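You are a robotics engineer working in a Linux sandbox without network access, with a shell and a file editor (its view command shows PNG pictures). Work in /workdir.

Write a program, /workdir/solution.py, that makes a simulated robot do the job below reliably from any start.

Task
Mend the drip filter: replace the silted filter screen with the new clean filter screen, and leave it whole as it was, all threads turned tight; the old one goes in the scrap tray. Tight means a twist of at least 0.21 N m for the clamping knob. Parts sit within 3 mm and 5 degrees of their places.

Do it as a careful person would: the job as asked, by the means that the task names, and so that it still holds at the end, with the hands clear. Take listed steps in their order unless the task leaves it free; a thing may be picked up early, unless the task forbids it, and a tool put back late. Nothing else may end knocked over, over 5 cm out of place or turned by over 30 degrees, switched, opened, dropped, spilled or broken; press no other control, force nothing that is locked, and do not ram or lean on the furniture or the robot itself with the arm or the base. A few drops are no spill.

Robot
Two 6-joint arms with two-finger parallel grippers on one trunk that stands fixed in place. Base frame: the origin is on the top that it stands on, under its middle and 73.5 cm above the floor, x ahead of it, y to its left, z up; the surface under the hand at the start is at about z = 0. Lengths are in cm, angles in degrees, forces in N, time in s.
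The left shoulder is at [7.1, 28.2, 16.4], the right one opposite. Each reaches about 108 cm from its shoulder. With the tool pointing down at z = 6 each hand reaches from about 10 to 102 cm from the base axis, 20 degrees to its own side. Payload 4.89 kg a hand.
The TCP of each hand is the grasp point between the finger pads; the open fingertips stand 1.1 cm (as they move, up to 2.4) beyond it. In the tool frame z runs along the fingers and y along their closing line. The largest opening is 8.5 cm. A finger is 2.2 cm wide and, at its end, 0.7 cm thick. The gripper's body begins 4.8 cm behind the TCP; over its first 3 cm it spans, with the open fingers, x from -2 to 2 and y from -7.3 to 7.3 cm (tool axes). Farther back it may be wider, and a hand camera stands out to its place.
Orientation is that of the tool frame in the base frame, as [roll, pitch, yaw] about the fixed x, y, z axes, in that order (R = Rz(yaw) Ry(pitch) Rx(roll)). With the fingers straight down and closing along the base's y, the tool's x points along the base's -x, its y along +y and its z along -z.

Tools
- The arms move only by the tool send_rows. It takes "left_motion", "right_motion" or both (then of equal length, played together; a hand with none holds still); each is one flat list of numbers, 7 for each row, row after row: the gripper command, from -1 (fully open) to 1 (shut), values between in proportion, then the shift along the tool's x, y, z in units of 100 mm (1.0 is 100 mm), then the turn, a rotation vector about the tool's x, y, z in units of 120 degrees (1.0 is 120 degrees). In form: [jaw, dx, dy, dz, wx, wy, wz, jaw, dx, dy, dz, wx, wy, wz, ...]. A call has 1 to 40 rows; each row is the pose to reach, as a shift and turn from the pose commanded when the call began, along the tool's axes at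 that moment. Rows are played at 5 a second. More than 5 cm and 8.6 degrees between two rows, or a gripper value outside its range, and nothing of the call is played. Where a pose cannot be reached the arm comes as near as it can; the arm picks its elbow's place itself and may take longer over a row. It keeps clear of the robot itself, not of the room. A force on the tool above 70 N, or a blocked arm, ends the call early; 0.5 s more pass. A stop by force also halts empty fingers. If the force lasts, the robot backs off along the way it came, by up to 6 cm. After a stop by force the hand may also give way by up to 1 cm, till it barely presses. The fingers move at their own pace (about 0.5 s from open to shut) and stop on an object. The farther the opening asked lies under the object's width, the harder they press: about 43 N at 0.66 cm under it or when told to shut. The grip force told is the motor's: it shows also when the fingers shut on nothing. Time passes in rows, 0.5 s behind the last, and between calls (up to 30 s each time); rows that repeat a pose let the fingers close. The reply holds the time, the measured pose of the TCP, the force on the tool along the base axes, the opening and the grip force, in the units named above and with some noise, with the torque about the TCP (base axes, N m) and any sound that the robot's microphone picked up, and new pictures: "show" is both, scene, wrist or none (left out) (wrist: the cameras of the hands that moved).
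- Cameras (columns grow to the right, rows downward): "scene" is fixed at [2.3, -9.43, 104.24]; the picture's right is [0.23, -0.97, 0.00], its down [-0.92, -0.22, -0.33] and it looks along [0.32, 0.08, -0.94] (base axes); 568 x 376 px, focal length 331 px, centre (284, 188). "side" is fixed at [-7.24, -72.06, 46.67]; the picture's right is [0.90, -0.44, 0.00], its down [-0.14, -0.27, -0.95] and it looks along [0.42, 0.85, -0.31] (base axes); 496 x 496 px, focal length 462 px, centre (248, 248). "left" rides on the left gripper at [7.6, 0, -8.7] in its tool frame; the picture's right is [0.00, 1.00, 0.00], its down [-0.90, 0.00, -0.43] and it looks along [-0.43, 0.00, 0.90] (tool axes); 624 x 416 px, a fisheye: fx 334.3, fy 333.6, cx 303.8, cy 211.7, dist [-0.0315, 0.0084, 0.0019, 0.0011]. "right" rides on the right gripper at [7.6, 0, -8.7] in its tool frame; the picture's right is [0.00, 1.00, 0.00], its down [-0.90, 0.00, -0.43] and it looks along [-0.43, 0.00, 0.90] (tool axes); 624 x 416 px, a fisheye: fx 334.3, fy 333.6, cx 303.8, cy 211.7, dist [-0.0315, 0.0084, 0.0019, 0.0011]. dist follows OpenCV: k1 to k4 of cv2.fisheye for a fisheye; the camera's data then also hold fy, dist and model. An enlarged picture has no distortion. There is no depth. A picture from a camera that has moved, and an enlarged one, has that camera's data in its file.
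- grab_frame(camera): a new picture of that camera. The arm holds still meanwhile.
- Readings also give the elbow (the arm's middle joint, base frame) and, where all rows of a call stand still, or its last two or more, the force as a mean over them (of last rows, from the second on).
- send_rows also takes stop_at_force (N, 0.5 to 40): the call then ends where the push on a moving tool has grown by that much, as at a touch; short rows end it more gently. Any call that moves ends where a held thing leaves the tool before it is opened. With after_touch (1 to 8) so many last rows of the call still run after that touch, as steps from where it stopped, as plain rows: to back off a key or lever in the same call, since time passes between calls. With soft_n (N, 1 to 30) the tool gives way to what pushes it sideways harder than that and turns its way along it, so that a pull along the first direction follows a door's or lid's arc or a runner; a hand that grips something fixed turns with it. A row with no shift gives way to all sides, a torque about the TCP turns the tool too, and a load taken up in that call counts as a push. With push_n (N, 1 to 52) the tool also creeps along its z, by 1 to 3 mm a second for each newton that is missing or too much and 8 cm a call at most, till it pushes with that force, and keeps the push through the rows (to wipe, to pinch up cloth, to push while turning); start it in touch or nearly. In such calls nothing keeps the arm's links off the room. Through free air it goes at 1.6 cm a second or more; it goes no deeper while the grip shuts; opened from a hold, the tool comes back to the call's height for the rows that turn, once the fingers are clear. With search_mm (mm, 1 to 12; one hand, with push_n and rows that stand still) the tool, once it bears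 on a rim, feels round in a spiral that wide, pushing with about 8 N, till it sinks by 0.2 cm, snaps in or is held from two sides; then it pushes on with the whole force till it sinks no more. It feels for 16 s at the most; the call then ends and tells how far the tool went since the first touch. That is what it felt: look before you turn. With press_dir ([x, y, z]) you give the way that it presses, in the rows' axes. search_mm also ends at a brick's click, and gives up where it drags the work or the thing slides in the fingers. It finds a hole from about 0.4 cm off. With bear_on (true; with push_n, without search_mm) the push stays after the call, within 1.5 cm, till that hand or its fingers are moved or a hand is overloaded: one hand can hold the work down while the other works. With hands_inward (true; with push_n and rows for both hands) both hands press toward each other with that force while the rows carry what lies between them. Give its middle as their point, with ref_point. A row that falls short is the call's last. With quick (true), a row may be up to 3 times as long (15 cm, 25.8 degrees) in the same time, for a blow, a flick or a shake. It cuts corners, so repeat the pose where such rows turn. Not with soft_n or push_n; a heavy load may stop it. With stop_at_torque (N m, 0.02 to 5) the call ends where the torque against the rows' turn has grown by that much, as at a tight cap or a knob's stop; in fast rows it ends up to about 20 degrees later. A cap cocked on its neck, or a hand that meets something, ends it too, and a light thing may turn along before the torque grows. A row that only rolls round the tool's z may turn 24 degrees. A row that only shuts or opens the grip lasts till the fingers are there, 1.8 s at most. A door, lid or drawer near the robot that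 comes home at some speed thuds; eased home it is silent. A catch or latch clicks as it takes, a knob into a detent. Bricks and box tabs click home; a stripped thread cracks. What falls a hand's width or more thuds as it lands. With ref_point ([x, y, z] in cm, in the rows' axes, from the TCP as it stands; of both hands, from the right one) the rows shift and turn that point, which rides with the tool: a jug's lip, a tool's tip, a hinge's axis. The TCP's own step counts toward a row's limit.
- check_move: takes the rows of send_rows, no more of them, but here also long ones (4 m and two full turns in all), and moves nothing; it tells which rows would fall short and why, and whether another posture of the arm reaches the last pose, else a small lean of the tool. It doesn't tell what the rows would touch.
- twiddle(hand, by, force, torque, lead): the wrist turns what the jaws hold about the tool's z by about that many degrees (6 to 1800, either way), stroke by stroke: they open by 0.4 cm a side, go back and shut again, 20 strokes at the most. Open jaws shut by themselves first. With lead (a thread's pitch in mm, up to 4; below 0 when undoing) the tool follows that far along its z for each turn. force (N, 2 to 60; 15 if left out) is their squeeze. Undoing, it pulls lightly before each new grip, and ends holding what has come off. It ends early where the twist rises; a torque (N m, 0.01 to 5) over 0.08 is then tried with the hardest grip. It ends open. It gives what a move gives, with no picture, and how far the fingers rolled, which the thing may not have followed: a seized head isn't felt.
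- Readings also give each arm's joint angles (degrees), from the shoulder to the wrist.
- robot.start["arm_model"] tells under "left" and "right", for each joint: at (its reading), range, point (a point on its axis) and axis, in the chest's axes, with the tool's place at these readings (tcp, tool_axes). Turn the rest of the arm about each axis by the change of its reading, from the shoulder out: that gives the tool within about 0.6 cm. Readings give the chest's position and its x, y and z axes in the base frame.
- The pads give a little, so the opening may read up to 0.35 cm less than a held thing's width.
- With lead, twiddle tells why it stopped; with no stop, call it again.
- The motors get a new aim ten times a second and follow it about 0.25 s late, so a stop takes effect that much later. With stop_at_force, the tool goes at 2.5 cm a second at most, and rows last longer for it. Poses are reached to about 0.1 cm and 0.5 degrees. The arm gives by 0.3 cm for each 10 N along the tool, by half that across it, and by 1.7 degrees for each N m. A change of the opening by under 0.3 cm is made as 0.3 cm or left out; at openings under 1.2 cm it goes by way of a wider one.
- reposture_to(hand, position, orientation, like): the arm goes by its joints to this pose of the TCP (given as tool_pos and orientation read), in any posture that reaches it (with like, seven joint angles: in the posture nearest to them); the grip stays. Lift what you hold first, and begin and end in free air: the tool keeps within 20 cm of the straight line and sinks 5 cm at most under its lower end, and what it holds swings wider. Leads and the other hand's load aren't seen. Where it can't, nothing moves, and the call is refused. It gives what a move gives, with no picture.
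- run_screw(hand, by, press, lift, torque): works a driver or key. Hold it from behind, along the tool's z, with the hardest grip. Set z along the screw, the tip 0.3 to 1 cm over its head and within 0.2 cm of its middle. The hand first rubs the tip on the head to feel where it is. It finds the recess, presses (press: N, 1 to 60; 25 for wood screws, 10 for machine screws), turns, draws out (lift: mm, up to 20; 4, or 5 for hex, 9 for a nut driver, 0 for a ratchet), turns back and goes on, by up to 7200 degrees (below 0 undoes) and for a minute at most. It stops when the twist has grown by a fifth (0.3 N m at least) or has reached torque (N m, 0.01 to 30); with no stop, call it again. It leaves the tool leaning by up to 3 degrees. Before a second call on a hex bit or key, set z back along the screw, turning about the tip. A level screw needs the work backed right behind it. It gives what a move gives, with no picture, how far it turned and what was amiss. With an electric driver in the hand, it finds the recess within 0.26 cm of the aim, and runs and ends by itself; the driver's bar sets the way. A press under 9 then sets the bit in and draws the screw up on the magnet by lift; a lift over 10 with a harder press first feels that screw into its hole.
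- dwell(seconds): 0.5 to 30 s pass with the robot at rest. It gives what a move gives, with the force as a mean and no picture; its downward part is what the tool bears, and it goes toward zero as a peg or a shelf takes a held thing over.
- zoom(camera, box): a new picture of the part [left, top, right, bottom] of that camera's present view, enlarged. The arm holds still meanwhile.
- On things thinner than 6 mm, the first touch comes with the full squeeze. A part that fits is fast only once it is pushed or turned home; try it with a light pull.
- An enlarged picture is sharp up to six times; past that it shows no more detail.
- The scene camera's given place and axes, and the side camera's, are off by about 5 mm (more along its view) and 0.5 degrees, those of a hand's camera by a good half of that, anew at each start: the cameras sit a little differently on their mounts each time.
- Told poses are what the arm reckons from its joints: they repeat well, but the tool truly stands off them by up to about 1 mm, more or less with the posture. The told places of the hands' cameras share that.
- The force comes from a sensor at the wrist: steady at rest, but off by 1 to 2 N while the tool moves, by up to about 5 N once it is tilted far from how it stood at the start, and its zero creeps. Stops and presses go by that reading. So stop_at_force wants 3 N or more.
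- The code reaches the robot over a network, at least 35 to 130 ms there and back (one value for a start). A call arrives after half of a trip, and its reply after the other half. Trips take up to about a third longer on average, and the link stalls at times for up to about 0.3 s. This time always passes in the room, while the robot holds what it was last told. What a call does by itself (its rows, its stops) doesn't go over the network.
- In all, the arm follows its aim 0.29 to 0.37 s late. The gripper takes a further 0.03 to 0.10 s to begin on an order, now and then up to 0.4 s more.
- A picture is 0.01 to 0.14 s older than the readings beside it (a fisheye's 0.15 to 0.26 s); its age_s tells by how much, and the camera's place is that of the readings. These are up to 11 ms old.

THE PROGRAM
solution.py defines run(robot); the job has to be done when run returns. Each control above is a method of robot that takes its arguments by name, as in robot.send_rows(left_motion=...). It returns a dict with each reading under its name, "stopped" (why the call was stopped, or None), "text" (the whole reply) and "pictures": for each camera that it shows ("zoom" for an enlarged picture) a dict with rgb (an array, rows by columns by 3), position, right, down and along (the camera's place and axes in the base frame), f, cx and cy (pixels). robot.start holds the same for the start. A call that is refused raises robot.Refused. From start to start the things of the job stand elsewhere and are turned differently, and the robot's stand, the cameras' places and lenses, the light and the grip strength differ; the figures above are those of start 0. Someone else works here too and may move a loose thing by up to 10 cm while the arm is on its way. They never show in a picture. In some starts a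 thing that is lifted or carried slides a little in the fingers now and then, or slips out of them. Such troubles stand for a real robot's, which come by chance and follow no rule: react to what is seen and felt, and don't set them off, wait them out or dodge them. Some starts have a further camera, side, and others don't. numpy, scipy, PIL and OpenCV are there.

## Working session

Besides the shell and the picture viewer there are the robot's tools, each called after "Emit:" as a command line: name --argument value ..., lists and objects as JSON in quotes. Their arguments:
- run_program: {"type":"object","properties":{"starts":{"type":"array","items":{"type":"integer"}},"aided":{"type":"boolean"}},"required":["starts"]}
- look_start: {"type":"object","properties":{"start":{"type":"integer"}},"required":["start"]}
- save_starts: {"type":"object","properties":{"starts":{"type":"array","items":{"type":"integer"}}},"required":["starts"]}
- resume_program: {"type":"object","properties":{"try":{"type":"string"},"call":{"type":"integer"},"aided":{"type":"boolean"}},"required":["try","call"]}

Start 0 reads:
clock: 0.0
left_tool_pos: [46.26, 31.72, 39.14]
left_orientation: [180.0, 0.0, 180.0]
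left_contact_force: [0.0, 0.0, 0.0]
left_moment: [0.0, 0.0, 0.0]
left_gripper_width: 8.51
left_finger_force: 0.0
left_joint angles: [-4.5, -12.9, 0.0, 94.8, 81.9, 90.0, -4.5]
left_elbow: [-3.4, 40.62, 57.8]
right_tool_pos: [55.52, -7.87, 36.93]
right_orientation: [180.0, 0.0, -180.0]
right_contact_force: [0.0, 0.0, 0.0]
right_moment: [0.0, 0.0, 0.0]
right_gripper_width: 8.51
right_finger_force: 0.0
right_joint angles: [21.7, 13.0, 0.0, 72.1, 85.2, 90.0, 21.7]
right_elbow: [14.6, -37.8, 57.8]
chest position: [-0.0, 0.0, 16.41]
chest axes: [[1.0, 0.0, 0.0], [0.0, 1.0, 0.0], [0.0, 0.0, 1.0]]
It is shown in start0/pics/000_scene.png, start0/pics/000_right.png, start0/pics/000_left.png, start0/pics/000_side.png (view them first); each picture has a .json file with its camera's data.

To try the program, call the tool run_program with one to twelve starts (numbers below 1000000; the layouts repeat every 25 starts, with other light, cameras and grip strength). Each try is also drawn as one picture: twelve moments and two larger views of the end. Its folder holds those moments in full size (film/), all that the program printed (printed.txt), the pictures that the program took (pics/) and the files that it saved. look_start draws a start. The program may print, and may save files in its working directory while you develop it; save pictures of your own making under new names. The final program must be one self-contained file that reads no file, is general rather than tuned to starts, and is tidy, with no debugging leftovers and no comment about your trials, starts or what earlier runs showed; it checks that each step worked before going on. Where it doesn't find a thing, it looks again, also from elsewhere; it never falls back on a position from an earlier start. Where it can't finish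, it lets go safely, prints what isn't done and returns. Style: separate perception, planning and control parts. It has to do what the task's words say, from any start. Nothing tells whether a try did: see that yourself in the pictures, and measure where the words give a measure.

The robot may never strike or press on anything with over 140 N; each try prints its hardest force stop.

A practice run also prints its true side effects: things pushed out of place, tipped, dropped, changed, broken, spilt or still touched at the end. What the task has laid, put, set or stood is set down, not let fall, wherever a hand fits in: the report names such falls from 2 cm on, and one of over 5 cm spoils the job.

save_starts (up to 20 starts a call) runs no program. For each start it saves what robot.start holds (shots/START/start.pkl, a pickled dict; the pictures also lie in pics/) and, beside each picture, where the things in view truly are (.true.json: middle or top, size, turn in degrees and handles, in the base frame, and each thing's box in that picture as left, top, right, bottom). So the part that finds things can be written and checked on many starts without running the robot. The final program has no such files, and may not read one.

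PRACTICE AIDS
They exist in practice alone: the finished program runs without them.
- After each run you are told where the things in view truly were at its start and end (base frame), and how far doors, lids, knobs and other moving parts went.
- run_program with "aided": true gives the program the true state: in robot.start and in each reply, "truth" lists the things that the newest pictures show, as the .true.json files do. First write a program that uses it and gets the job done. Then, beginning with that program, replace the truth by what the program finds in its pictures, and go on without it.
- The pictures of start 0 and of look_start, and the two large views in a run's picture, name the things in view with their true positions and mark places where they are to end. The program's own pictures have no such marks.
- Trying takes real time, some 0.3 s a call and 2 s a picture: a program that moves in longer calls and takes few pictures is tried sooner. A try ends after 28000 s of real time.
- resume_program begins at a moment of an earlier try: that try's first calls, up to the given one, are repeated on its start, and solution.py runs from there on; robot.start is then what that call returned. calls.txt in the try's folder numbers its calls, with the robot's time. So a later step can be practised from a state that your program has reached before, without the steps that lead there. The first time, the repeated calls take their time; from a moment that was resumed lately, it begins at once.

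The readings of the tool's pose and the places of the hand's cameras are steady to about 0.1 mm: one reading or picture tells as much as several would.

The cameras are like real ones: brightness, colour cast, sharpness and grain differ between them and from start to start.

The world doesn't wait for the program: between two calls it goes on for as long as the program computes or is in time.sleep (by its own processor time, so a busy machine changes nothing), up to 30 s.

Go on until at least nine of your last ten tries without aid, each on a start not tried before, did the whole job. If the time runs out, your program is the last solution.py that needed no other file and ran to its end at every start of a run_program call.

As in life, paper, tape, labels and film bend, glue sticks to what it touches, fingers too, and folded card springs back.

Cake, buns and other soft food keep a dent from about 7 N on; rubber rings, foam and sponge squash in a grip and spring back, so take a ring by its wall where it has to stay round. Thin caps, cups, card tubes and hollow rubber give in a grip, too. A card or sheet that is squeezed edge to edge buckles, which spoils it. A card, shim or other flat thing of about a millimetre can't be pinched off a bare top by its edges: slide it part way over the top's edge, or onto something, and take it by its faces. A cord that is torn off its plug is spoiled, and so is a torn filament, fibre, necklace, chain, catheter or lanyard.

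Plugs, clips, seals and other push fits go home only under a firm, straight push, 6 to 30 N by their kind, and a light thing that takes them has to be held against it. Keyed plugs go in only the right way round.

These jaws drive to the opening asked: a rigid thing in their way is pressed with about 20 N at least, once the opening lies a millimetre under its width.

```bash
cd /workdir; ls -laR . | head -50; cat start0/pics/*.json; nproc; free -g; python3 -V
```

```text
.:
total 16
drwxr-xr-x  4 agent agent 4096 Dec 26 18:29 .
drwxr-xr-x 22 root  root  4096 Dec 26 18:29 ..
drwxr-xr-x  2 agent agent 4096 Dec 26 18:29 pics
drwxr-xr-x  3 agent agent 4096 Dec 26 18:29 start0

./pics:
total 8
drwxr-xr-x 2 agent agent 4096 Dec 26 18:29 .
drwxr-xr-x 4 agent agent 4096 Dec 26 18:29 ..

./start0:
total 12
drwxr-xr-x 3 agent agent 4096 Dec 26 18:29 .
drwxr-xr-x 4 agent agent 4096 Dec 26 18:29 ..
drwxr-xr-x 2 agent agent 4096 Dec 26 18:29 pics

./start0/pics:
total 1464
drwxr-xr-x 2 agent agent   4096 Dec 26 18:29 .
drwxr-xr-x 3 agent agent   4096 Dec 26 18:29 ..
-rw-r--r-- 1 agent agent    267 Jan  1  1970 000_left.json
-rw-r--r-- 1 agent agent 347959 Jan  1  1970 000_left.png
-rw-r--r-- 1 agent agent    268 Jan  1  1970 000_right.json
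-rw-r--r-- 1 agent agent 394924 Jan  1  1970 000_right.png
-rw-r--r-- 1 agent agent    192 Jan  1  1970 000_scene.json
-rw-r--r-- 1 agent agent 374364 Jan  1  1970 000_scene.png
-rw-r--r-- 1 agent agent    194 Jan  1  1970 000_side.json
-rw-r--r-- 1 agent agent 348719 Jan  1  1970 000_side.png
{"position": [38.58, 31.61, 47.74], "right": [-0.0018, 1.0, -0.0004], "down": [0.9023, 0.0018, 0.431], "along": [0.431, 0.0004, -0.9023], "f": 334.3, "cx": 303.8, "cy": 211.7, "fy": 333.6, "dist": [-0.0315, 0.0084, 0.0019, 0.0011], "model": "fisheye", "age_s": 0.206}{"position": [47.82, -7.96, 45.63], "right": [-0.0017, 1.0, 0.0004], "down": [0.9021, 0.0013, 0.4315], "along": [0.4315, 0.0012, -0.9021], "f": 334.3, "cx": 303.8, "cy": 211.7, "fy": 333.6, "dist": [-0.0315, 0.0084, 0.0019, 0.0011], "model": "fisheye", "age_s": 0.173}{"position": [2.3, -9.43, 104.24], "right": [0.2291, -0.9734, 0.0], "down": [-0.9183, -0.2162, -0.3316], "along": [0.3228, 0.076, -0.9434], "f": 331.1, "cx": 284.0, "cy": 188.0, "age_s": 0.03}{"position": [-7.24, -72.06, 46.67], "right": [0.8974, -0.4412, 0.0], "down": [-0.1351, -0.2748, -0.9519], "along": [0.42, 0.8543, -0.3063], "f": 462.0, "cx": 248.0, "cy": 248.0, "age_s": 0.034}2
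               total        used        free      shared  buff/cache   available
Mem:               3           0           3           0           0           3
Swap:              0           0           0
Python 3.13.15
```

View /workdir/start0/pics/000_scene.png

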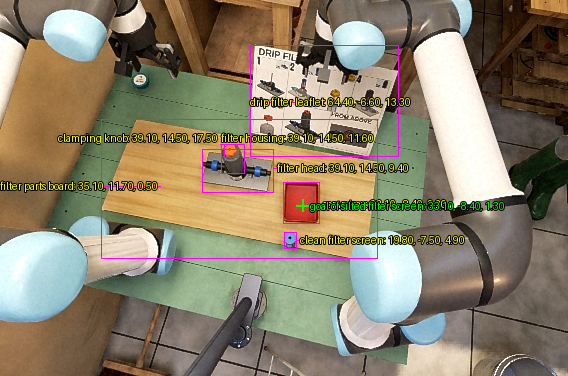

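View /workdir/start0/pics/000_right.png

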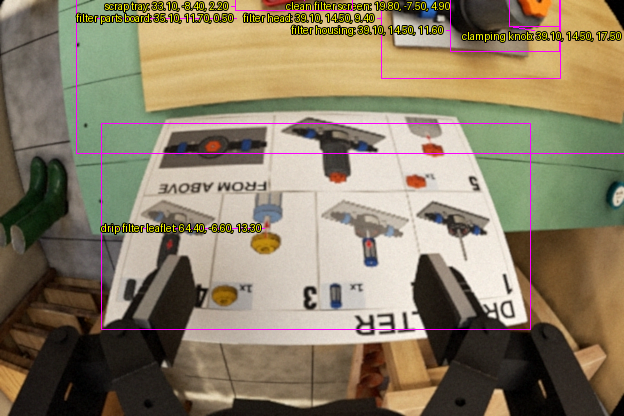

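View /workdir/start0/pics/000_left.png

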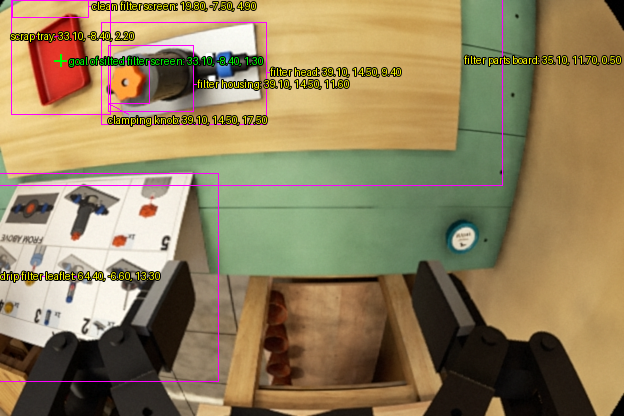

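View /workdir/start0/pics/000_side.png

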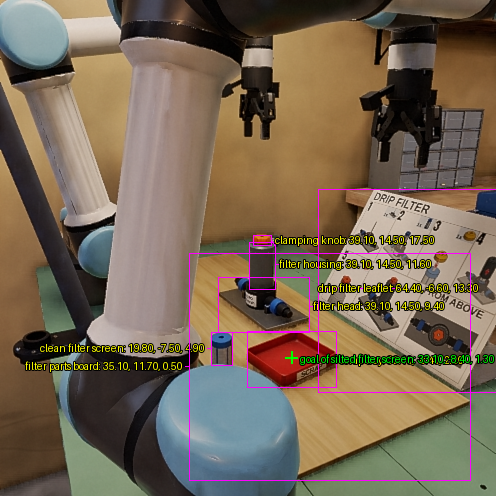

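Emit:
save_starts --starts '[0,1,2,3,4,5,6,7,8,9,10,11,12,13,14,15,16,17,18,19]'

```text
shots/0: start.pkl, pics/000_scene.true.json, pics/000_right.true.json, pics/000_left.true.json, pics/000_side.true.json
shots/1: start.pkl, pics/000_scene.true.json, pics/000_right.true.json, pics/000_left.true.json, pics/000_side.true.json
shots/2: start.pkl, pics/000_scene.true.json, pics/000_right.true.json, pics/000_left.true.json, pics/000_side.true.json
shots/3: start.pkl, pics/000_scene.true.json, pics/000_right.true.json, pics/000_left.true.json, pics/000_side.true.json
shots/4: start.pkl, pics/000_scene.true.json, pics/000_right.true.json, pics/000_left.true.json, pics/000_side.true.json
shots/5: start.pkl, pics/000_scene.true.json, pics/000_right.true.json, pics/000_left.true.json, pics/000_side.true.json
shots/6: start.pkl, pics/000_scene.true.json, pics/000_right.true.json, pics/000_left.true.json, pics/000_side.true.json
shots/7: start.pkl, pics/000_scene.true.json, pics/000_right.true.json, pics/000_left.true.json, pics/000_side.true.json
shots/8: start.pkl, pics/000_scene.true.json, pics/000_right.true.json, pics/000_left.true.json, pics/000_side.true.json
shots/9: start.pkl, pics/000_scene.true.json, pics/000_right.true.json, pics/000_left.true.json, pics/000_side.true.json
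shots/10: start.pkl, pics/000_scene.true.json, pics/000_right.true.json, pics/000_left.true.json, pics/000_side.true.json
shots/11: start.pkl, pics/000_scene.true.json, pics/000_right.true.json, pics/000_left.true.json, pics/000_side.true.json
shots/12: start.pkl, pics/000_scene.true.json, pics/000_right.true.json, pics/000_left.true.json, pics/000_side.true.json
shots/13: start.pkl, pics/000_scene.true.json, pics/000_right.true.json, pics/000_left.true.json, pics/000_side.true.json
shots/14: start.pkl, pics/000_scene.true.json, pics/000_right.true.json, pics/000_left.true.json, pics/000_side.true.json
shots/15: start.pkl, pics/000_scene.true.json, pics/000_right.true.json, pics/000_left.true.json, pics/000_side.true.json
shots/16: start.pkl, pics/000_scene.true.json, pics/000_right.true.json, pics/000_left.true.json, pics/000_side.true.json
shots/17: start.pkl, pics/000_scene.true.json, pics/000_right.true.json, pics/000_left.true.json, pics/000_side.true.json
shots/18: start.pkl, pics/000_scene.true.json, pics/000_right.true.json, pics/000_left.true.json, pics/000_side.true.json
shots/19: start.pkl, pics/000_scene.true.json, pics/000_right.true.json, pics/000_left.true.json, pics/000_side.true.json
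```

```bash
cd /workdir; ls shots shots/0 pics | head -80; for f in shots/0/*.json; do echo $f; cat $f; echo; done
```

```text
pics:

shots:
0
1
10
11
12
13
14
15
16
17
18
19
2
3
4
5
6
7
8
9

shots/0:
pics
start.pkl
shots/0/*.json
cat: 'shots/0/*.json': No such file or directory
```

```bash
cd /workdir; ls shots/0/pics; for f in shots/0/pics/*scene.true.json shots/0/pics/*left.true.json; do echo $f; cat $f; echo; done; python3 -c "
import pickle
d=pickle.load(open('shots/0/start.pkl','rb'))
for k,v in d.items():
    if k=='pictures':
        for c,p in v.items(): print(c,{a:(b if a!='rgb' else b.shape) for a,b in p.items()})
    else: print(k,v)
"; pip list 2>/dev/null
```

```text
000_left.json
000_left.png
000_left.true.json
000_right.json
000_right.png
000_right.true.json
000_scene.json
000_scene.png
000_scene.true.json
000_side.json
000_side.png
000_side.true.json
shots/0/pics/000_scene.true.json
{"time_s": 0.0, "things": [{"name": "filter head", "centre": [39.1, 14.5, 9.4], "size": [22.8, 11.0, 17.0], "yaw": -86.0, "tilt": 0, "foot_top_z": [0.9, 17.9], "box": [202, 149, 273, 192]}, {"name": "clean filter screen", "centre": [19.8, -7.5, 4.9], "size": [3.3, 3.3, 8.0], "yaw": 162.0, "tilt": 0, "foot_top_z": [0.9, 8.9], "box": [284, 232, 296, 248]}, {"name": "filter housing", "centre": [39.1, 14.5, 11.6], "size": [5.5, 5.5, 10.3], "yaw": -86.0, "tilt": 0, "foot_top_z": [6.4, 16.7], "box": [221, 144, 244, 173]}, {"name": "clamping knob", "centre": [39.1, 14.5, 17.5], "size": [3.2, 3.2, 1.6], "yaw": -86.0, "tilt": 0, "foot_top_z": [16.7, 18.3], "box": [224, 144, 237, 157]}, {"name": "filter scrap", "top": [33.1, -8.4, 1.3], "size": [12.4, 10.4], "yaw": 10.0}, {"name": "drip filter leaflet", "centre": [64.4, -6.6, 13.3], "size": [42.0, 19.3, 26.5], "yaw": -90.0, "tilt":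 0, "foot_top_z": [0.0, 26.5], "box": [250, 45, 398, 156]}, {"name": "scrap tray", "centre": [33.1, -8.4, 2.2], "size": [13.0, 11.0, 2.5], "yaw": 10.0, "tilt": 0, "foot_top_z": [0.9, 3.4], "box": [283, 182, 319, 223]}, {"name": "filter parts board", "centre": [35.1, 11.7, 0.5], "size": [86.0, 34.0, 0.9], "yaw": -88.0, "tilt": 0, "foot_top_z": [0.0, 0.9], "box": [101, 119, 377, 258]}]}
shots/0/pics/000_left.true.json
{"time_s": 0.0, "things": [{"name": "filter head", "centre": [39.1, 14.5, 9.4], "size": [22.8, 11.0, 17.0], "yaw": -86.0, "tilt": 0, "foot_top_z": [0.9, 17.9], "box": [101, 22, 266, 124]}, {"name": "clean filter screen", "centre": [19.8, -7.5, 4.9], "size": [3.3, 3.3, 8.0], "yaw": 162.0, "tilt": 0, "foot_top_z": [0.9, 8.9], "box": [12, -55, 88, 17]}, {"name": "filter housing", "centre": [39.1, 14.5, 11.6], "size": [5.5, 5.5, 10.3], "yaw": -86.0, "tilt": 0, "foot_top_z": [6.4, 16.7], "box": [108, 45, 193, 111]}, {"name": "clamping knob", "centre": [39.1, 14.5, 17.5], "size": [3.2, 3.2, 1.6], "yaw": -86.0, "tilt": 0, "foot_top_z": [16.7, 18.3], "box": [108, 61, 149, 103]}, {"name": "filter scrap", "top": [33.1, -8.4, 1.3], "size": [12.4, 10.4], "yaw": 10.0}, {"name": "drip filter leaflet", "centre": [64.4, -6.6, 13.3], "size": [42.0, 19.3, 26.5], "yaw": -90.0, "tilt": 0, "foot_top_z": [0.0, 26.5], "box": [-43, 173, 218, 381]}, {"name": "scrap tray", "centre": [33.1, -8.4, 2.2], "size": [13.0, 11.0, 2.5], "yaw": 10.0, "tilt": 0, "foot_top_z": [0.9, 3.4], "box": [11, 0, 110, 114]}, {"name": "filter parts board", "centre": [35.1, 11.7, 0.5], "size": [86.0, 34.0, 0.9], "yaw": -88.0, "tilt": 0, "foot_top_z": [0.0, 0.9], "box": [-47, -60, 502, 185]}]}
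stopped None
text clock: 0.0
left_tool_pos: [46.26, 31.72, 39.14]
left_orientation: [180.0, 0.0, 180.0]
left_contact_force: [0.0, 0.0, 0.0]
left_moment: [0.0, 0.0, 0.0]
left_gripper_width: 8.51
left_finger_force: 0.0
left_joint angles: [-4.5, -12.9, 0.0, 94.8, 81.9, 90.0, -4.5]
left_elbow: [-3.4, 40.62, 57.8]
right_tool_pos: [55.52, -7.87, 36.93]
right_orientation: [180.0, 0.0, -180.0]
right_contact_force: [0.0, 0.0, 0.0]
right_moment: [0.0, 0.0, 0.0]
right_gripper_width: 8.51
right_finger_force: 0.0
right_joint angles: [21.7, 13.0, 0.0, 72.1, 85.2, 90.0, 21.7]
right_elbow: [14.6, -37.8, 57.8]
chest position: [-0.0, 0.0, 16.41]
chest axes: [[1.0, 0.0, 0.0], [0.0, 1.0, 0.0], [0.0, 0.0, 1.0]]
clock 0.0
left_tool_pos [46.26, 31.72, 39.14]
left_orientation [180.0, 0.0, 180.0]
left_contact_force [0.0, 0.0, 0.0]
left_moment [0.0, 0.0, 0.0]
left_gripper_width 8.51
left_finger_force 0.0
left_joint angles [-4.5, -12.9, 0.0, 94.8, 81.9, 90.0, -4.5]
left_elbow [-3.4, 40.62, 57.8]
right_tool_pos [55.52, -7.87, 36.93]
right_orientation [180.0, 0.0, -180.0]
right_contact_force [0.0, 0.0, 0.0]
right_moment [0.0, 0.0, 0.0]
right_gripper_width 8.51
right_finger_force 0.0
right_joint angles [21.7, 13.0, 0.0, 72.1, 85.2, 90.0, 21.7]
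right_elbow [14.6, -37.8, 57.8]
chest position [-0.0, 0.0, 16.41]
chest axes [[1.0, 0.0, 0.0], [0.0, 1.0, 0.0], [0.0, 0.0, 1.0]]
scene {'position': array([  2.3 ,  -9.43, 104.24]), 'right': array([ 0.2291, -0.9734,  0.    ]), 'down': array([-0.9183, -0.2162, -0.3316]), 'along': array([ 0.3228,  0.076 , -0.9434]), 'f': 331.1, 'cx': 284.0, 'cy': 188.0, 'age_s': 0.03, 'rgb': (376, 568, 3)}
right {'position': array([47.82, -7.96, 45.63]), 'right': array([-1.7e-03,  1.0e+00,  4.0e-04]), 'down': array([0.9021, 0.0013, 0.4315]), 'along': array([ 0.4315,  0.0012, -0.9021]), 'f': 334.3, 'cx': 303.8, 'cy': 211.7, 'fy': 333.6, 'dist': array([-0.0315,  0.0084,  0.0019,  0.0011]), 'model': 'fisheye', 'age_s': 0.173, 'rgb': (416, 624, 3)}
left {'position': array([38.58, 31.61, 47.74]), 'right': array([-1.8e-03,  1.0e+00, -4.0e-04]), 'down': array([0.9023, 0.0018, 0.431 ]), 'along': array([ 4.310e-01,  4.000e-04, -9.023e-01]), 'f': 334.3, 'cx': 303.8, 'cy': 211.7, 'fy': 333.6, 'dist': array([-0.0315,  0.0084,  0.0019,  0.0011]), 'model': 'fisheye', 'age_s': 0.206, 'rgb': (416, 624, 3)}
side {'position': array([ -7.24, -72.06,  46.67]), 'right': array([ 0.8974, -0.4412,  0.    ]), 'down': array([-0.1351, -0.2748, -0.9519]), 'along': array([ 0.42  ,  0.8543, -0.3063]), 'f': 462.0, 'cx': 248.0, 'cy': 248.0, 'age_s': 0.034, 'rgb': (496, 496, 3)}
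arm_model {'left': {'at': [-4.53, -12.9, 0.0, 94.81, 81.91, 89.97, -4.51], 'range': [[-170.0, 170.0], [-95.0, 112.0], [0.0, 0.0], [2.0, 164.0], [-66.0, 273.0], [-170.0, 170.0], [-175.0, 175.0]], 'point': [[6.0, 42.0, 0.0], [7.09, 28.24, 0.0], [7.09, 28.24, 0.0], [-3.4, 40.55, 41.43], [35.28, 43.62, 46.95], [36.29, 30.96, 46.95], [46.26, 31.75, 36.95]], 'axis': [[0.0, 0.0, -1.0], [-0.079, 0.9969, 0.0], [0.0, 0.0, 0.0], [-0.079, 0.9969, 0.0], [0.079, -0.9969, 0.0], [0.9969, 0.079, 0.0001], [-0.0001, 0.0005, 1.0]], 'slides': [False, False, False, False, False, False, False], 'tcp': [46.26, 31.74, 22.74], 'tool_axes': [[-1.0, -0.0004, -0.0001], [-0.0004, 1.0, -0.0005], [0.0001, -0.0005, -1.0]]}, 'right': {'at': [21.7, 12.99, 0.0, 72.13, 85.16, 89.99, 21.7], 'range': [[-170.0, 170.0], [-95.0, 112.0], [0.0, 0.0], [2.0, 164.0], [-66.0, 273.0], [-170.0, 170.0], [-175.0, 175.0]], 'point': [[6.0, -42.0, 0.0], [0.9, -29.18, 0.0], [0.9, -29.18, 0.0], [14.62, -37.82, 41.42], [50.91, -23.38, 44.75], [46.21, -11.58, 44.75], [55.51, -7.87, 34.76]], 'axis': [[0.0, 0.0, 1.0], [-0.3697, 0.9291, 0.0], [0.0, 0.0, 0.0], [-0.3697, 0.9291, 0.0], [0.3697, -0.9291, 0.0], [-0.9291, -0.3697, -0.0007], [0.0006, 0.0004, -1.0]], 'slides': [False, False, False, False, False, False, False], 'tcp': [55.52, -7.87, 20.56], 'tool_axes': [[-1.0, 0.0, -0.0006], [0.0, 1.0, 0.0004], [0.0006, 0.0004, -1.0]]}}
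```

Emit:
save_starts --starts '[20,21,22,23,24]'

```text
shots/20: start.pkl, pics/000_scene.true.json, pics/000_right.true.json, pics/000_left.true.json, pics/000_side.true.json
shots/21: start.pkl, pics/000_scene.true.json, pics/000_right.true.json, pics/000_left.true.json, pics/000_side.true.json
shots/22: start.pkl, pics/000_scene.true.json, pics/000_right.true.json, pics/000_left.true.json, pics/000_side.true.json
shots/23: start.pkl, pics/000_scene.true.json, pics/000_right.true.json, pics/000_left.true.json, pics/000_side.true.json
shots/24: start.pkl, pics/000_scene.true.json, pics/000_right.true.json, pics/000_left.true.json, pics/000_side.true.json
```

```bash
cd /workdir; cat > tab.py <<'E'
import json,glob,pickle
for s in range(25):
    T={}
    for f in glob.glob(f'shots/{s}/pics/*.true.json'):
        for t in json.load(open(f))['things']: T[t['name']]=t
    d=pickle.load(open(f'shots/{s}/start.pkl','rb'))
    print('---',s,[k for k in d if isinstance(d[k],dict) and 'rgb' in d[k]], d['left_tool_pos'],d['right_tool_pos'],d['left_orientation'],d['right_orientation'],d['chest position'], d['scene']['position'])
    for n in sorted(T):
        t=T[n]; print('   ',n,t.get('centre',t.get('top')),t['size'],t['yaw'],t.get('foot_top_z'))
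E
python3 tab.py; python3 -c "import cv2,scipy,numpy,PIL;print(cv2.__version__,scipy.__version__,numpy.__version__,PIL.__version__)"; python3 -c "import matplotlib"
```

```text
4.12.0 1.16.1 2.3.5 12.3.0Traceback (most recent call last):
  File "/workdir/tab.py", line 7, in <module>
    print('---',s,[k for k in d if isinstance(d[k],dict) and 'rgb' in d[k]], d['left_tool_pos'],d['right_tool_pos'],d['left_orientation'],d['right_orientation'],d['chest position'], d['scene']['position'])
                                                                                                                                                                                      ~^^^^^^^^^
KeyError: 'scene'
Traceback (most recent call last):
  File "<string>", line 1, in <module>
    import matplotlib
ModuleNotFoundError: No module named 'matplotlib'
```

```bash
cd /workdir; sed -i "s/\[k for k in d if isinstance(d\[k\],dict) and 'rgb' in d\[k\]\]/list(d['pictures'])/; s/d\['scene'\]/d['pictures']['scene']/" tab.py; python3 tab.py
```

```text
--- 0 ['scene', 'right', 'left', 'side'] [46.26, 31.72, 39.14] [55.52, -7.87, 36.93] [180.0, 0.0, 180.0] [180.0, 0.0, -180.0] [-0.0, 0.0, 16.41] [  2.3   -9.43 104.24]
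    clamping knob [39.1, 14.5, 17.5] [3.2, 3.2, 1.6] -86.0 [16.7, 18.3]
    clean filter screen [19.8, -7.5, 4.9] [3.3, 3.3, 8.0] 162.0 [0.9, 8.9]
    drip filter leaflet [64.4, -6.6, 13.3] [42.0, 19.3, 26.5] -90.0 [0.0, 26.5]
    filter head [39.1, 14.5, 9.4] [22.8, 11.0, 17.0] -86.0 [0.9, 17.9]
    filter housing [39.1, 14.5, 11.6] [5.5, 5.5, 10.3] -86.0 [6.4, 16.7]
    filter parts board [35.1, 11.7, 0.5] [86.0, 34.0, 0.9] -88.0 [0.0, 0.9]
    filter scrap [33.1, -8.4, 1.3] [12.4, 10.4] 10.0 None
    scrap tray [33.1, -8.4, 2.2] [13.0, 11.0, 2.5] 10.0 [0.9, 3.4]
--- 1 ['scene', 'right', 'left', 'side'] [48.9, 46.59, 34.58] [47.22, -5.3, 39.66] [-180.0, 0.0, -179.9] [180.0, 0.0, -180.0] [-0.0, -0.01, 16.41] [  8.52   8.95 111.09]
    basil seed tin [66.0, 59.2, 1.0] [5.6, 5.6, 1.9] 96.0 [0.0, 1.9]
    basil seed tin lid [66.0, 59.2, 1.8] [6.4, 6.4, 1.0] 96.0 [1.4, 2.3]
    clamping knob [36.9, 17.5, 17.5] [3.2, 3.2, 1.6] -116.0 [16.7, 18.3]
    clean filter screen [22.7, -3.9, 4.9] [3.3, 3.3, 8.0] -148.0 [0.9, 8.9]
    drip filter leaflet [64.3, -6.8, 13.3] [42.0, 19.3, 26.5] -90.0 [0.0, 26.5]
    filter head [36.9, 17.5, 9.4] [22.8, 11.0, 17.0] -116.0 [0.9, 17.9]
    filter housing [36.9, 17.5, 11.6] [5.5, 5.5, 10.3] -116.0 [6.4, 16.7]
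    filter parts board [33.9, 10.6, 0.5] [86.0, 34.0, 0.9] -86.0 [0.0, 0.9]
    filter scrap [43.0, -19.8, 1.3] [12.4, 10.4] -86.0 None
    scrap tray [43.0, -19.8, 2.2] [13.0, 11.0, 2.5] -86.0 [0.9, 3.4]
--- 2 ['scene', 'right', 'left', 'side'] [48.9, 27.63, 38.74] [53.18, -18.02, 38.13] [180.0, 0.0, -179.9] [180.0, 0.0, 179.9] [0.01, 0.0, 16.4] [6.000e-02 1.260e+01 9.823e+01]
    clamping knob [28.3, 11.9, 17.5] [3.2, 3.2, 1.6] -57.0 [16.7, 18.3]
    clean filter screen [28.7, -15.2, 4.9] [3.3, 3.3, 8.0] -167.0 [0.9, 8.9]
    drip filter leaflet [63.0, -1.9, 13.3] [42.0, 19.3, 26.5] -92.0 [0.0, 26.5]
    filter head [28.3, 11.9, 9.4] [22.8, 11.0, 17.0] -57.0 [0.9, 17.9]
    filter housing [28.3, 11.9, 11.6] [5.5, 5.5, 10.3] -57.0 [6.4, 16.7]
    filter scrap [40.1, -21.2, 1.3] [12.4, 10.4] -90.0 None
    scrap tray [40.1, -21.2, 2.2] [13.0, 11.0, 2.5] -90.0 [0.9, 3.4]
--- 3 ['scene', 'right', 'left', 'side'] [57.94, 37.93, 38.87] [55.52, -7.89, 34.63] [-180.0, 0.0, -180.0] [179.9, 0.0, 180.0] [-0.02, 0.01, 16.41] [ -5.32   6.87 108.39]
    basil seed tin [66.0, 59.2, 1.0] [5.6, 5.6, 1.9] 95.0 [0.0, 1.9]
    basil seed tin lid [66.0, 59.2, 1.8] [6.4, 6.4, 1.0] 95.0 [1.4, 2.3]
    clamping knob [26.5, 12.3, 17.5] [3.2, 3.2, 1.6] -94.0 [16.7, 18.3]
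    clean filter screen [20.8, -11.0, 4.9] [3.3, 3.3, 8.0] -18.0 [0.9, 8.9]
    drip filter leaflet [64.5, -9.1, 13.3] [42.0, 19.3, 26.5] -89.0 [0.0, 26.5]
    filter head [26.5, 12.3, 9.4] [22.8, 11.0, 17.0] -94.0 [0.9, 17.9]
    filter housing [26.5, 12.3, 11.6] [5.5, 5.5, 10.3] -94.0 [6.4, 16.7]
    filter parts board [33.3, 9.9, 0.5] [86.0, 34.0, 0.9] -91.0 [0.0, 0.9]
    filter scrap [39.6, -21.2, 1.3] [12.4, 10.4] -91.0 None
    scrap tray [39.6, -21.2, 2.2] [13.0, 11.0, 2.5] -91.0 [0.9, 3.4]
--- 4 ['scene', 'right', 'left', 'side'] [43.96, 34.87, 43.21] [47.44, 0.55, 39.85] [180.0, 0.0, -180.0] [180.0, 0.0, 180.0] [-0.01, -0.01, 16.4] [  3.15   5.32 109.35]
    clamping knob [36.3, 17.2, 17.5] [3.2, 3.2, 1.6] -104.0 [16.7, 18.3]
    clean filter screen [30.0, -2.9, 4.9] [3.3, 3.3, 8.0] 134.0 [0.9, 8.9]
    drip filter leaflet [63.1, -7.3, 13.3] [42.0, 19.3, 26.5] -90.0 [0.0, 26.5]
    filter head [36.3, 17.2, 9.4] [22.8, 11.0, 17.0] -104.0 [0.9, 17.9]
    filter housing [36.3, 17.2, 11.6] [5.5, 5.5, 10.3] -104.0 [6.4, 16.7]
    filter parts board [32.7, 13.8, 0.5] [86.0, 34.0, 0.9] -89.0 [0.0, 0.9]
    filter scrap [18.9, -3.0, 1.3] [12.4, 10.4] 2.0 None
--- 5 ['scene', 'right', 'left', 'side'] [50.87, 30.84, 42.16] [44.76, -16.01, 41.16] [-180.0, 0.1, 179.9] [-180.0, 0.2, 179.9] [0.01, 0.01, 16.39] [ -8.04  13.38 104.1 ]
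    clamping knob [34.2, 12.0, 17.5] [3.2, 3.2, 1.6] -64.0 [16.7, 18.3]
    clean filter screen [18.9, -15.8, 4.9] [3.3, 3.3, 8.0] -33.0 [0.9, 8.9]
    drip filter leaflet [64.9, -7.7, 13.3] [42.0, 19.3, 26.5] -90.0 [0.0, 26.5]
    filter head [34.2, 12.0, 9.4] [22.8, 11.0, 17.0] -64.0 [0.9, 17.9]
    filter housing [34.2, 12.0, 11.6] [5.5, 5.5, 10.3] -64.0 [6.4, 16.7]
    filter scrap [42.2, -22.3, 1.3] [12.4, 10.4] -89.0 None
    scrap tray [42.2, -22.3, 2.2] [13.0, 11.0, 2.5] -89.0 [0.9, 3.4]
--- 6 ['scene', 'right', 'left', 'side'] [50.86, 52.19, 38.94] [38.79, 2.05, 37.45] [-180.0, 0.0, 179.9] [180.0, 0.0, 180.0] [0.01, 0.01, 16.4] [ 39.88  22.4  114.86]
    basil seed tin [66.0, 59.2, 1.0] [5.6, 5.6, 1.9] 95.0 [0.0, 1.9]
    basil seed tin lid [66.0, 59.2, 1.8] [6.4, 6.4, 1.0] 95.0 [1.4, 2.3]
    clamping knob [25.3, 19.3, 17.5] [3.2, 3.2, 1.6] -96.0 [16.7, 18.3]
    clean filter screen [20.2, -9.0, 4.9] [3.3, 3.3, 8.0] -140.0 [0.9, 8.9]
    drip filter leaflet [63.7, -10.0, 13.3] [42.0, 19.3, 26.5] -91.0 [0.0, 26.5]
    filter head [25.3, 19.3, 9.4] [22.8, 11.0, 17.0] -96.0 [0.9, 17.9]
    filter housing [25.3, 19.3, 11.6] [5.5, 5.5, 10.3] -96.0 [6.4, 16.7]
    filter parts board [32.6, 17.9, 0.5] [86.0, 34.0, 0.9] -91.0 [0.0, 0.9]
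    filter scrap [32.3, -5.1, 1.3] [12.4, 10.4] 74.0 None
    scrap tray [32.3, -5.1, 2.2] [13.0, 11.0, 2.5] 74.0 [0.9, 3.4]
--- 7 ['scene', 'right', 'left', 'side'] [50.0, 25.38, 35.49] [45.76, -12.66, 40.57] [180.0, 0.1, -180.0] [179.8, 0.0, 179.9] [0.0, 0.0, 16.39] [ 12.54 -27.23 100.87]
    clamping knob [31.8, 8.4, 17.5] [3.2, 3.2, 1.6] -124.0 [16.7, 18.3]
    clean filter screen [18.9, -13.4, 4.9] [3.3, 3.3, 8.0] -45.0 [0.9, 8.9]
    drip filter leaflet [62.8, -6.5, 13.3] [42.0, 19.3, 26.5] -90.0 [0.0, 26.5]
    filter head [31.8, 8.4, 9.4] [22.8, 11.0, 17.0] -124.0 [0.9, 17.9]
    filter housing [31.8, 8.4, 11.6] [5.5, 5.5, 10.3] -124.0 [6.4, 16.7]
    filter parts board [33.2, 4.7, 0.5] [86.0, 34.0, 0.9] -89.0 [0.0, 0.9]
    filter scrap [35.2, -15.1, 1.3] [12.4, 10.4] -99.0 None
    scrap tray [35.2, -15.1, 2.2] [13.0, 11.0, 2.5] -99.0 [0.9, 3.4]
--- 8 ['scene', 'right', 'left', 'side'] [54.93, 31.58, 34.39] [53.26, -17.56, 37.98] [179.9, 0.0, -179.9] [180.0, 0.0, -180.0] [0.02, 0.0, 16.4] [ -4.5   13.97 104.44]
    basil seed tin lid [66.0, 59.2, 1.8] [6.4, 6.4, 1.0] 95.0 [1.4, 2.3]
    clamping knob [33.7, 13.0, 17.5] [3.2, 3.2, 1.6] -106.0 [16.7, 18.3]
    clean filter screen [19.7, -8.0, 4.9] [3.3, 3.3, 8.0] 177.0 [0.9, 8.9]
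    drip filter leaflet [64.1, -6.5, 13.3] [42.0, 19.3, 26.5] -92.0 [0.0, 26.5]
    filter head [33.7, 13.0, 9.4] [22.8, 11.0, 17.0] -106.0 [0.9, 17.9]
    filter housing [33.7, 13.0, 11.6] [5.5, 5.5, 10.3] -106.0 [6.4, 16.7]
    filter scrap [39.4, -22.8, 1.3] [12.4, 10.4] -91.0 None
    scrap tray [39.4, -22.8, 2.2] [13.0, 11.0, 2.5] -91.0 [0.9, 3.4]
--- 9 ['scene', 'right', 'left', 'side'] [53.74, 16.05, 36.78] [49.97, -25.49, 37.58] [180.0, 0.0, 180.0] [-180.0, 0.0, 180.0] [-0.01, -0.01, 16.41] [ 10.83  -4.61 104.13]
    clamping knob [35.6, 2.1, 17.5] [3.2, 3.2, 1.6] -140.0 [16.7, 18.3]
    clean filter screen [21.1, -16.3, 4.9] [3.3, 3.3, 8.0] 127.0 [0.9, 8.9]
    drip filter leaflet [64.3, -11.8, 13.3] [42.0, 19.3, 26.5] -90.0 [0.0, 26.5]
    filter head [35.6, 2.1, 9.4] [22.8, 11.0, 17.0] -140.0 [0.9, 17.9]
    filter housing [35.6, 2.1, 11.6] [5.5, 5.5, 10.3] -140.0 [6.4, 16.7]
    filter parts board [34.4, 5.5, 0.5] [86.0, 34.0, 0.9] -88.0 [0.0, 0.9]
    filter scrap [36.4, -18.1, 1.3] [12.4, 10.4] -159.0 None
    scrap tray [36.4, -18.1, 2.2] [13.0, 11.0, 2.5] -159.0 [0.9, 3.4]
--- 10 ['scene', 'right', 'left', 'side'] [44.57, 16.39, 43.22] [45.37, -13.92, 44.3] [180.0, 0.1, -179.9] [-180.0, 0.0, -180.0] [0.0, 0.0, 16.38] [ -7.74 -24.02 101.53]
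    clamping knob [34.8, 6.7, 17.5] [3.2, 3.2, 1.6] -63.0 [16.7, 18.3]
    clean filter screen [18.9, -9.1, 4.9] [3.3, 3.3, 8.0] -1.0 [0.9, 8.9]
    drip filter leaflet [60.0, -16.6, 13.3] [42.0, 19.3, 26.5] -92.0 [0.0, 26.5]
    filter head [34.8, 6.7, 9.4] [22.8, 11.0, 17.0] -63.0 [0.9, 17.9]
    filter housing [34.8, 6.7, 11.6] [5.5, 5.5, 10.3] -63.0 [6.4, 16.7]
    filter scrap [36.8, -25.7, 1.3] [12.4, 10.4] -91.0 None
--- 11 ['scene', 'right', 'left', 'side'] [52.13, 30.54, 42.64] [46.39, -10.26, 39.96] [-180.0, 0.0, -180.0] [-180.0, 0.1, 179.9] [0.01, 0.01, 16.39] [ 10.73  -2.49 107.69]
    clamping knob [32.8, 14.3, 17.5] [3.2, 3.2, 1.6] -102.0 [16.7, 18.3]
    clean filter screen [24.4, -22.4, 4.9] [3.3, 3.3, 8.0] -159.0 [0.9, 8.9]
    drip filter leaflet [64.3, -6.8, 13.3] [42.0, 19.3, 26.5] -90.0 [0.0, 26.5]
    filter head [32.8, 14.3, 9.4] [22.8, 11.0, 17.0] -102.0 [0.9, 17.9]
    filter housing [32.8, 14.3, 11.6] [5.5, 5.5, 10.3] -102.0 [6.4, 16.7]
    filter parts board [36.3, 5.8, 0.5] [86.0, 34.0, 0.9] -90.0 [0.0, 0.9]
    filter scrap [29.4, -7.5, 1.3] [12.4, 10.4] 180.0 None
    scrap tray [29.4, -7.5, 2.2] [13.0, 11.0, 2.5] 180.0 [0.9, 3.4]
--- 12 ['scene', 'right', 'left', 'side'] [59.95, 32.01, 35.3] [53.96, -15.41, 35.4] [180.0, 0.0, 180.0] [-180.0, 0.0, -180.0] [0.01, 0.01, 16.41] [  6.38  11.28 110.71]
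    basil seed tin [66.0, 59.2, 1.0] [5.6, 5.6, 1.9] 95.0 [0.0, 1.9]
    basil seed tin lid [66.0, 59.2, 1.8] [6.4, 6.4, 1.0] 95.0 [1.4, 2.3]
    clamping knob [33.0, 11.6, 17.5] [3.2, 3.2, 1.6] -76.0 [16.7, 18.3]
    clean filter screen [19.0, -7.0, 4.9] [3.3, 3.3, 8.0] -29.0 [0.9, 8.9]
    drip filter leaflet [64.3, -6.8, 13.3] [42.0, 19.3, 26.5] -90.0 [0.0, 26.5]
    filter head [33.0, 11.6, 9.4] [22.8, 11.0, 17.0] -76.0 [0.9, 17.9]
    filter housing [33.0, 11.6, 11.6] [5.5, 5.5, 10.3] -76.0 [6.4, 16.7]
    filter scrap [37.4, -25.5, 1.3] [12.4, 10.4] -95.0 None
    scrap tray [37.4, -25.5, 2.2] [13.0, 11.0, 2.5] -95.0 [0.9, 3.4]
--- 13 ['scene', 'right', 'left', 'side'] [51.09, 31.61, 35.62] [45.02, -15.17, 42.02] [180.0, 0.0, -179.9] [-180.0, 0.2, 179.9] [-0.0, -0.0, 16.4] [  1.42   3.43 107.05]
    basil seed tin [66.0, 54.2, 1.0] [5.6, 5.6, 1.9] 95.0 [0.0, 1.9]
    basil seed tin lid [66.0, 54.2, 1.8] [6.4, 6.4, 1.0] 95.0 [1.4, 2.3]
    clamping knob [38.4, 8.5, 17.5] [3.2, 3.2, 1.6] -149.0 [16.7, 18.3]
    clean filter screen [21.1, -6.6, 4.9] [3.3, 3.3, 8.0] 153.0 [0.9, 8.9]
    drip filter leaflet [64.6, -9.3, 13.3] [42.0, 19.3, 26.5] -89.0 [0.0, 26.5]
    filter head [38.4, 8.5, 9.4] [22.8, 11.0, 17.0] -149.0 [0.9, 17.9]
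    filter housing [38.4, 8.5, 11.6] [5.5, 5.5, 10.3] -149.0 [6.4, 16.7]
    filter scrap [41.9, -27.4, 1.3] [12.4, 10.4] -91.0 None
    scrap tray [41.9, -27.4, 2.2] [13.0, 11.0, 2.5] -91.0 [0.9, 3.4]
--- 14 ['scene', 'right', 'left', 'side'] [44.22, 34.51, 42.83] [38.86, 1.25, 35.68] [180.0, 0.0, -180.0] [180.0, 0.0, 180.0] [-0.01, 0.01, 16.39] [  5.33 -15.82 100.96]
    clamping knob [32.7, 17.8, 17.5] [3.2, 3.2, 1.6] -128.0 [16.7, 18.3]
    clean filter screen [29.6, -10.5, 4.9] [3.3, 3.3, 8.0] -13.0 [0.9, 8.9]
    drip filter leaflet [61.5, 3.0, 13.3] [42.0, 19.3, 26.5] -91.0 [0.0, 26.5]
    filter head [32.7, 17.8, 9.4] [22.8, 11.0, 17.0] -128.0 [0.9, 17.9]
    filter housing [32.7, 17.8, 11.6] [5.5, 5.5, 10.3] -128.0 [6.4, 16.7]
    filter parts board [31.6, 14.4, 0.5] [86.0, 34.0, 0.9] -90.0 [0.0, 0.9]
    filter scrap [18.9, -5.7, 1.3] [12.4, 10.4] -9.0 None
    scrap tray [18.9, -5.7, 2.2] [13.0, 11.0, 2.5] -9.0 [0.9, 3.4]
--- 15 ['scene', 'right', 'left', 'side'] [50.31, 52.72, 42.6] [65.35, -28.19, 27.22] [-179.9, 0.0, 179.9] [180.0, 0.1, -180.0] [0.01, -0.0, 16.4] [  4.7   -6.74 112.73]
    basil seed tin lid [66.0, 59.2, 1.8] [6.4, 6.4, 1.0] 95.0 [1.4, 2.3]
    clamping knob [30.9, 22.2, 17.5] [3.2, 3.2, 1.6] -97.0 [16.7, 18.3]
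    clean filter screen [25.2, -8.7, 4.9] [3.3, 3.3, 8.0] -47.0 [0.9, 8.9]
    drip filter leaflet [63.7, -4.9, 13.3] [42.0, 19.3, 26.5] -89.0 [0.0, 26.5]
    filter head [30.9, 22.2, 9.4] [22.8, 11.0, 17.0] -97.0 [0.9, 17.9]
    filter housing [30.9, 22.2, 11.6] [5.5, 5.5, 10.3] -97.0 [6.4, 16.7]
    filter scrap [37.5, -6.2, 1.3] [12.4, 10.4] 97.0 None
    scrap tray [37.5, -6.2, 2.2] [13.0, 11.0, 2.5] 97.0 [0.9, 3.4]
--- 16 ['scene', 'right', 'left', 'side'] [55.38, 34.91, 35.8] [52.72, -19.16, 36.77] [-179.9, -0.1, -180.0] [180.0, 0.0, 180.0] [0.0, -0.0, 16.4] [ -7.48   7.46 103.98]
    basil seed tin [66.0, 59.2, 1.0] [5.6, 5.6, 1.9] 95.0 [0.0, 1.9]
    basil seed tin lid [66.0, 59.2, 1.8] [6.4, 6.4, 1.0] 95.0 [1.4, 2.3]
    clamping knob [38.1, 7.8, 17.5] [3.2, 3.2, 1.6] -103.0 [16.7, 18.3]
    clean filter screen [22.3, -0.9, 4.9] [3.3, 3.3, 8.0] 12.0 [0.9, 8.9]
    drip filter leaflet [64.3, -6.8, 13.3] [42.0, 19.3, 26.5] -90.0 [0.0, 26.5]
    filter head [38.1, 7.8, 9.4] [22.8, 11.0, 17.0] -103.0 [0.9, 17.9]
    filter housing [38.1, 7.8, 11.6] [5.5, 5.5, 10.3] -103.0 [6.4, 16.7]
    filter scrap [33.1, -19.6, 1.3] [12.4, 10.4] 34.0 None
    scrap tray [33.1, -19.6, 2.2] [13.0, 11.0, 2.5] 34.0 [0.9, 3.4]
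--- 17 ['scene', 'right', 'left', 'side'] [37.28, 52.94, 38.77] [38.66, 4.15, 34.88] [-180.0, 0.0, 179.9] [-180.0, 0.0, 180.0] [0.0, -0.0, 16.39] [ -3.27  19.65 114.89]
    basil seed tin [61.0, 54.2, 1.0] [5.6, 5.6, 1.9] 95.0 [0.0, 1.9]
    basil seed tin lid [61.0, 54.2, 1.8] [6.4, 6.4, 1.0] 95.0 [1.4, 2.3]
    clamping knob [24.8, 21.8, 17.5] [3.2, 3.2, 1.6] -108.0 [16.7, 18.3]
    clean filter screen [15.2, -2.2, 4.9] [3.3, 3.3, 8.0] 124.0 [0.9, 8.9]
    drip filter leaflet [59.3, -11.8, 13.3] [42.0, 19.3, 26.5] -90.0 [0.0, 26.5]
    filter head [24.8, 21.8, 9.4] [22.8, 11.0, 17.0] -108.0 [0.9, 17.9]
    filter housing [24.8, 21.8, 11.6] [5.5, 5.5, 10.3] -108.0 [6.4, 16.7]
    filter parts board [30.3, 12.6, 0.5] [86.0, 34.0, 0.9] -91.0 [0.0, 0.9]
    filter scrap [36.8, -18.5, 1.3] [12.4, 10.4] -91.0 None
    scrap tray [36.8, -18.5, 2.2] [13.0, 11.0, 2.5] -91.0 [0.9, 3.4]
--- 18 ['scene', 'right', 'left', 'side'] [45.56, 13.27, 43.97] [48.38, -28.38, 42.36] [-180.0, 0.0, 180.0] [-180.0, 0.0, -180.0] [-0.0, 0.0, 16.4] [ 11.58  -1.63 103.51]
    clamping knob [36.8, 5.6, 17.5] [3.2, 3.2, 1.6] -99.0 [16.7, 18.3]
    clean filter screen [24.1, -18.3, 4.9] [3.3, 3.3, 8.0] 93.0 [0.9, 8.9]
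    drip filter leaflet [64.3, -6.8, 13.3] [42.0, 19.3, 26.5] -90.0 [0.0, 26.5]
    filter head [36.8, 5.6, 9.4] [22.8, 11.0, 17.0] -99.0 [0.9, 17.9]
    filter housing [36.8, 5.6, 11.6] [5.5, 5.5, 10.3] -99.0 [6.4, 16.7]
    filter scrap [40.8, -24.5, 1.3] [12.4, 10.4] -92.0 None
    scrap tray [40.8, -24.5, 2.2] [13.0, 11.0, 2.5] -92.0 [0.9, 3.4]
--- 19 ['scene', 'right', 'left', 'side'] [52.39, 34.83, 41.9] [45.47, -13.7, 43.62] [-180.0, 0.0, 180.0] [-179.9, 0.0, -179.9] [-0.0, 0.01, 16.41] [  2.96  22.8  108.16]
    clamping knob [35.5, 12.0, 17.5] [3.2, 3.2, 1.6] -149.0 [16.7, 18.3]
    clean filter screen [19.0, -12.8, 4.9] [3.3, 3.3, 8.0] 65.0 [0.9, 8.9]
    drip filter leaflet [63.9, -7.2, 13.3] [42.0, 19.3, 26.5] -89.0 [0.0, 26.5]
    filter head [35.5, 12.0, 9.4] [22.8, 11.0, 17.0] -149.0 [0.9, 17.9]
    filter housing [35.5, 12.0, 11.6] [5.5, 5.5, 10.3] -149.0 [6.4, 16.7]
    filter scrap [39.1, -18.2, 1.3] [12.4, 10.4] -91.0 None
    scrap tray [39.1, -18.2, 2.2] [13.0, 11.0, 2.5] -91.0 [0.9, 3.4]
--- 20 ['scene', 'right', 'left', 'side'] [46.46, 42.18, 41.36] [56.0, -3.42, 35.64] [-180.0, -0.1, -180.0] [-180.0, 0.1, -179.9] [-0.01, -0.01, 16.4] [  8.87  -8.57 103.75]
    clamping knob [34.3, 19.5, 17.5] [3.2, 3.2, 1.6] -101.0 [16.7, 18.3]
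    clean filter screen [33.0, 0.5, 4.9] [3.3, 3.3, 8.0] 178.0 [0.9, 8.9]
    drip filter leaflet [63.8, -9.0, 13.3] [42.0, 19.3, 26.5] -92.0 [0.0, 26.5]
    filter head [34.3, 19.5, 9.4] [22.8, 11.0, 17.0] -101.0 [0.9, 17.9]
    filter housing [34.3, 19.5, 11.6] [5.5, 5.5, 10.3] -101.0 [6.4, 16.7]
    filter scrap [41.5, -12.5, 1.3] [12.4, 10.4] -88.0 None
    scrap tray [41.5, -12.5, 2.2] [13.0, 11.0, 2.5] -88.0 [0.9, 3.4]
--- 21 ['scene', 'right', 'left', 'side'] [51.36, 48.17, 34.89] [38.8, 0.85, 36.92] [-180.0, 0.0, 180.0] [-180.0, 0.0, 180.0] [-0.02, -0.01, 16.4] [-11.11  10.66 106.63]
    basil seed tin [66.0, 59.2, 1.0] [5.6, 5.6, 1.9] 95.0 [0.0, 1.9]
    basil seed tin lid [66.0, 59.2, 1.8] [6.4, 6.4, 1.0] 95.0 [1.4, 2.3]
    clamping knob [34.6, 20.0, 17.5] [3.2, 3.2, 1.6] -53.0 [16.7, 18.3]
    clean filter screen [19.1, 3.5, 4.9] [3.3, 3.3, 8.0] 115.0 [0.9, 8.9]
    drip filter leaflet [64.3, -6.8, 13.3] [42.0, 19.3, 26.5] -90.0 [0.0, 26.5]
    filter head [34.6, 20.0, 9.4] [22.8, 11.0, 17.0] -53.0 [0.9, 17.9]
    filter housing [34.6, 20.0, 11.6] [5.5, 5.5, 10.3] -53.0 [6.4, 16.7]
    filter parts board [34.1, 11.7, 0.5] [86.0, 34.0, 0.9] -92.0 [0.0, 0.9]
    filter scrap [40.1, -19.5, 1.3] [12.4, 10.4] -92.0 None
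    scrap tray [40.1, -19.5, 2.2] [13.0, 11.0, 2.5] -92.0 [0.9, 3.4]
--- 22 ['scene', 'right', 'left', 'side'] [51.15, 22.97, 38.99] [52.46, -19.89, 41.08] [179.9, 0.0, 180.0] [180.0, -0.1, -180.0] [-0.02, -0.01, 16.4] [ 13.45   0.87 101.6 ]
    clamping knob [38.0, 3.9, 17.5] [3.2, 3.2, 1.6] -90.0 [16.7, 18.3]
    clean filter screen [27.4, 5.6, 4.9] [3.3, 3.3, 8.0] 15.0 [0.9, 8.9]
    drip filter leaflet [63.9, -1.2, 13.3] [42.0, 19.3, 26.5] -91.0 [0.0, 26.5]
    filter head [38.0, 3.9, 9.4] [22.8, 11.0, 17.0] -90.0 [0.9, 17.9]
    filter housing [38.0, 3.9, 11.6] [5.5, 5.5, 10.3] -90.0 [6.4, 16.7]
    filter parts board [34.2, 14.4, 0.5] [86.0, 34.0, 0.9] -89.0 [0.0, 0.9]
    filter scrap [41.6, -16.5, 1.3] [12.4, 10.4] -89.0 None
    scrap tray [41.6, -16.5, 2.2] [13.0, 11.0, 2.5] -89.0 [0.9, 3.4]
--- 23 ['scene', 'right', 'left', 'side'] [54.82, 56.86, 35.26] [38.85, 1.03, 35.89] [180.0, 0.0, 179.9] [180.0, 0.0, 180.0] [-0.02, 0.01, 16.41] [ 43.69  17.21 113.74]
    basil seed tin [66.0, 59.2, 1.0] [5.6, 5.6, 1.9] 95.0 [0.0, 1.9]
    basil seed tin lid [66.0, 59.2, 1.8] [6.4, 6.4, 1.0] 95.0 [1.4, 2.3]
    clamping knob [36.9, 21.0, 17.5] [3.2, 3.2, 1.6] -43.0 [16.7, 18.3]
    clean filter screen [28.1, 3.4, 4.9] [3.3, 3.3, 8.0] -58.0 [0.9, 8.9]
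    drip filter leaflet [64.3, -6.8, 13.3] [42.0, 19.3, 26.5] -90.0 [0.0, 26.5]
    filter head [36.9, 21.0, 9.4] [22.8, 11.0, 17.0] -43.0 [0.9, 17.9]
    filter housing [36.9, 21.0, 11.6] [5.5, 5.5, 10.3] -43.0 [6.4, 16.7]
    filter parts board [34.3, 14.8, 0.5] [86.0, 34.0, 0.9] -89.0 [0.0, 0.9]
    filter scrap [41.9, -16.1, 1.3] [12.4, 10.4] -89.0 None
    scrap tray [41.9, -16.1, 2.2] [13.0, 11.0, 2.5] -89.0 [0.9, 3.4]
--- 24 ['scene', 'right', 'left', 'side'] [48.84, 27.58, 44.31] [43.3, -19.37, 44.44] [180.0, 0.0, -179.9] [-180.0, 0.0, 180.0] [-0.0, 0.01, 16.4] [  5.36  15.26 106.21]
    clamping knob [30.9, 7.0, 17.5] [3.2, 3.2, 1.6] -94.0 [16.7, 18.3]
    clean filter screen [20.0, -5.6, 4.9] [3.3, 3.3, 8.0] 64.0 [0.9, 8.9]
    drip filter leaflet [64.3, -6.8, 13.3] [42.0, 19.3, 26.5] -90.0 [0.0, 26.5]
    filter head [30.9, 7.0, 9.4] [22.8, 11.0, 17.0] -94.0 [0.9, 17.9]
    filter housing [30.9, 7.0, 11.6] [5.5, 5.5, 10.3] -94.0 [6.4, 16.7]
    filter scrap [42.6, -20.1, 1.3] [12.4, 10.4] -89.0 None
    scrap tray [42.6, -20.1, 2.2] [13.0, 11.0, 2.5] -89.0 [0.9, 3.4]
```

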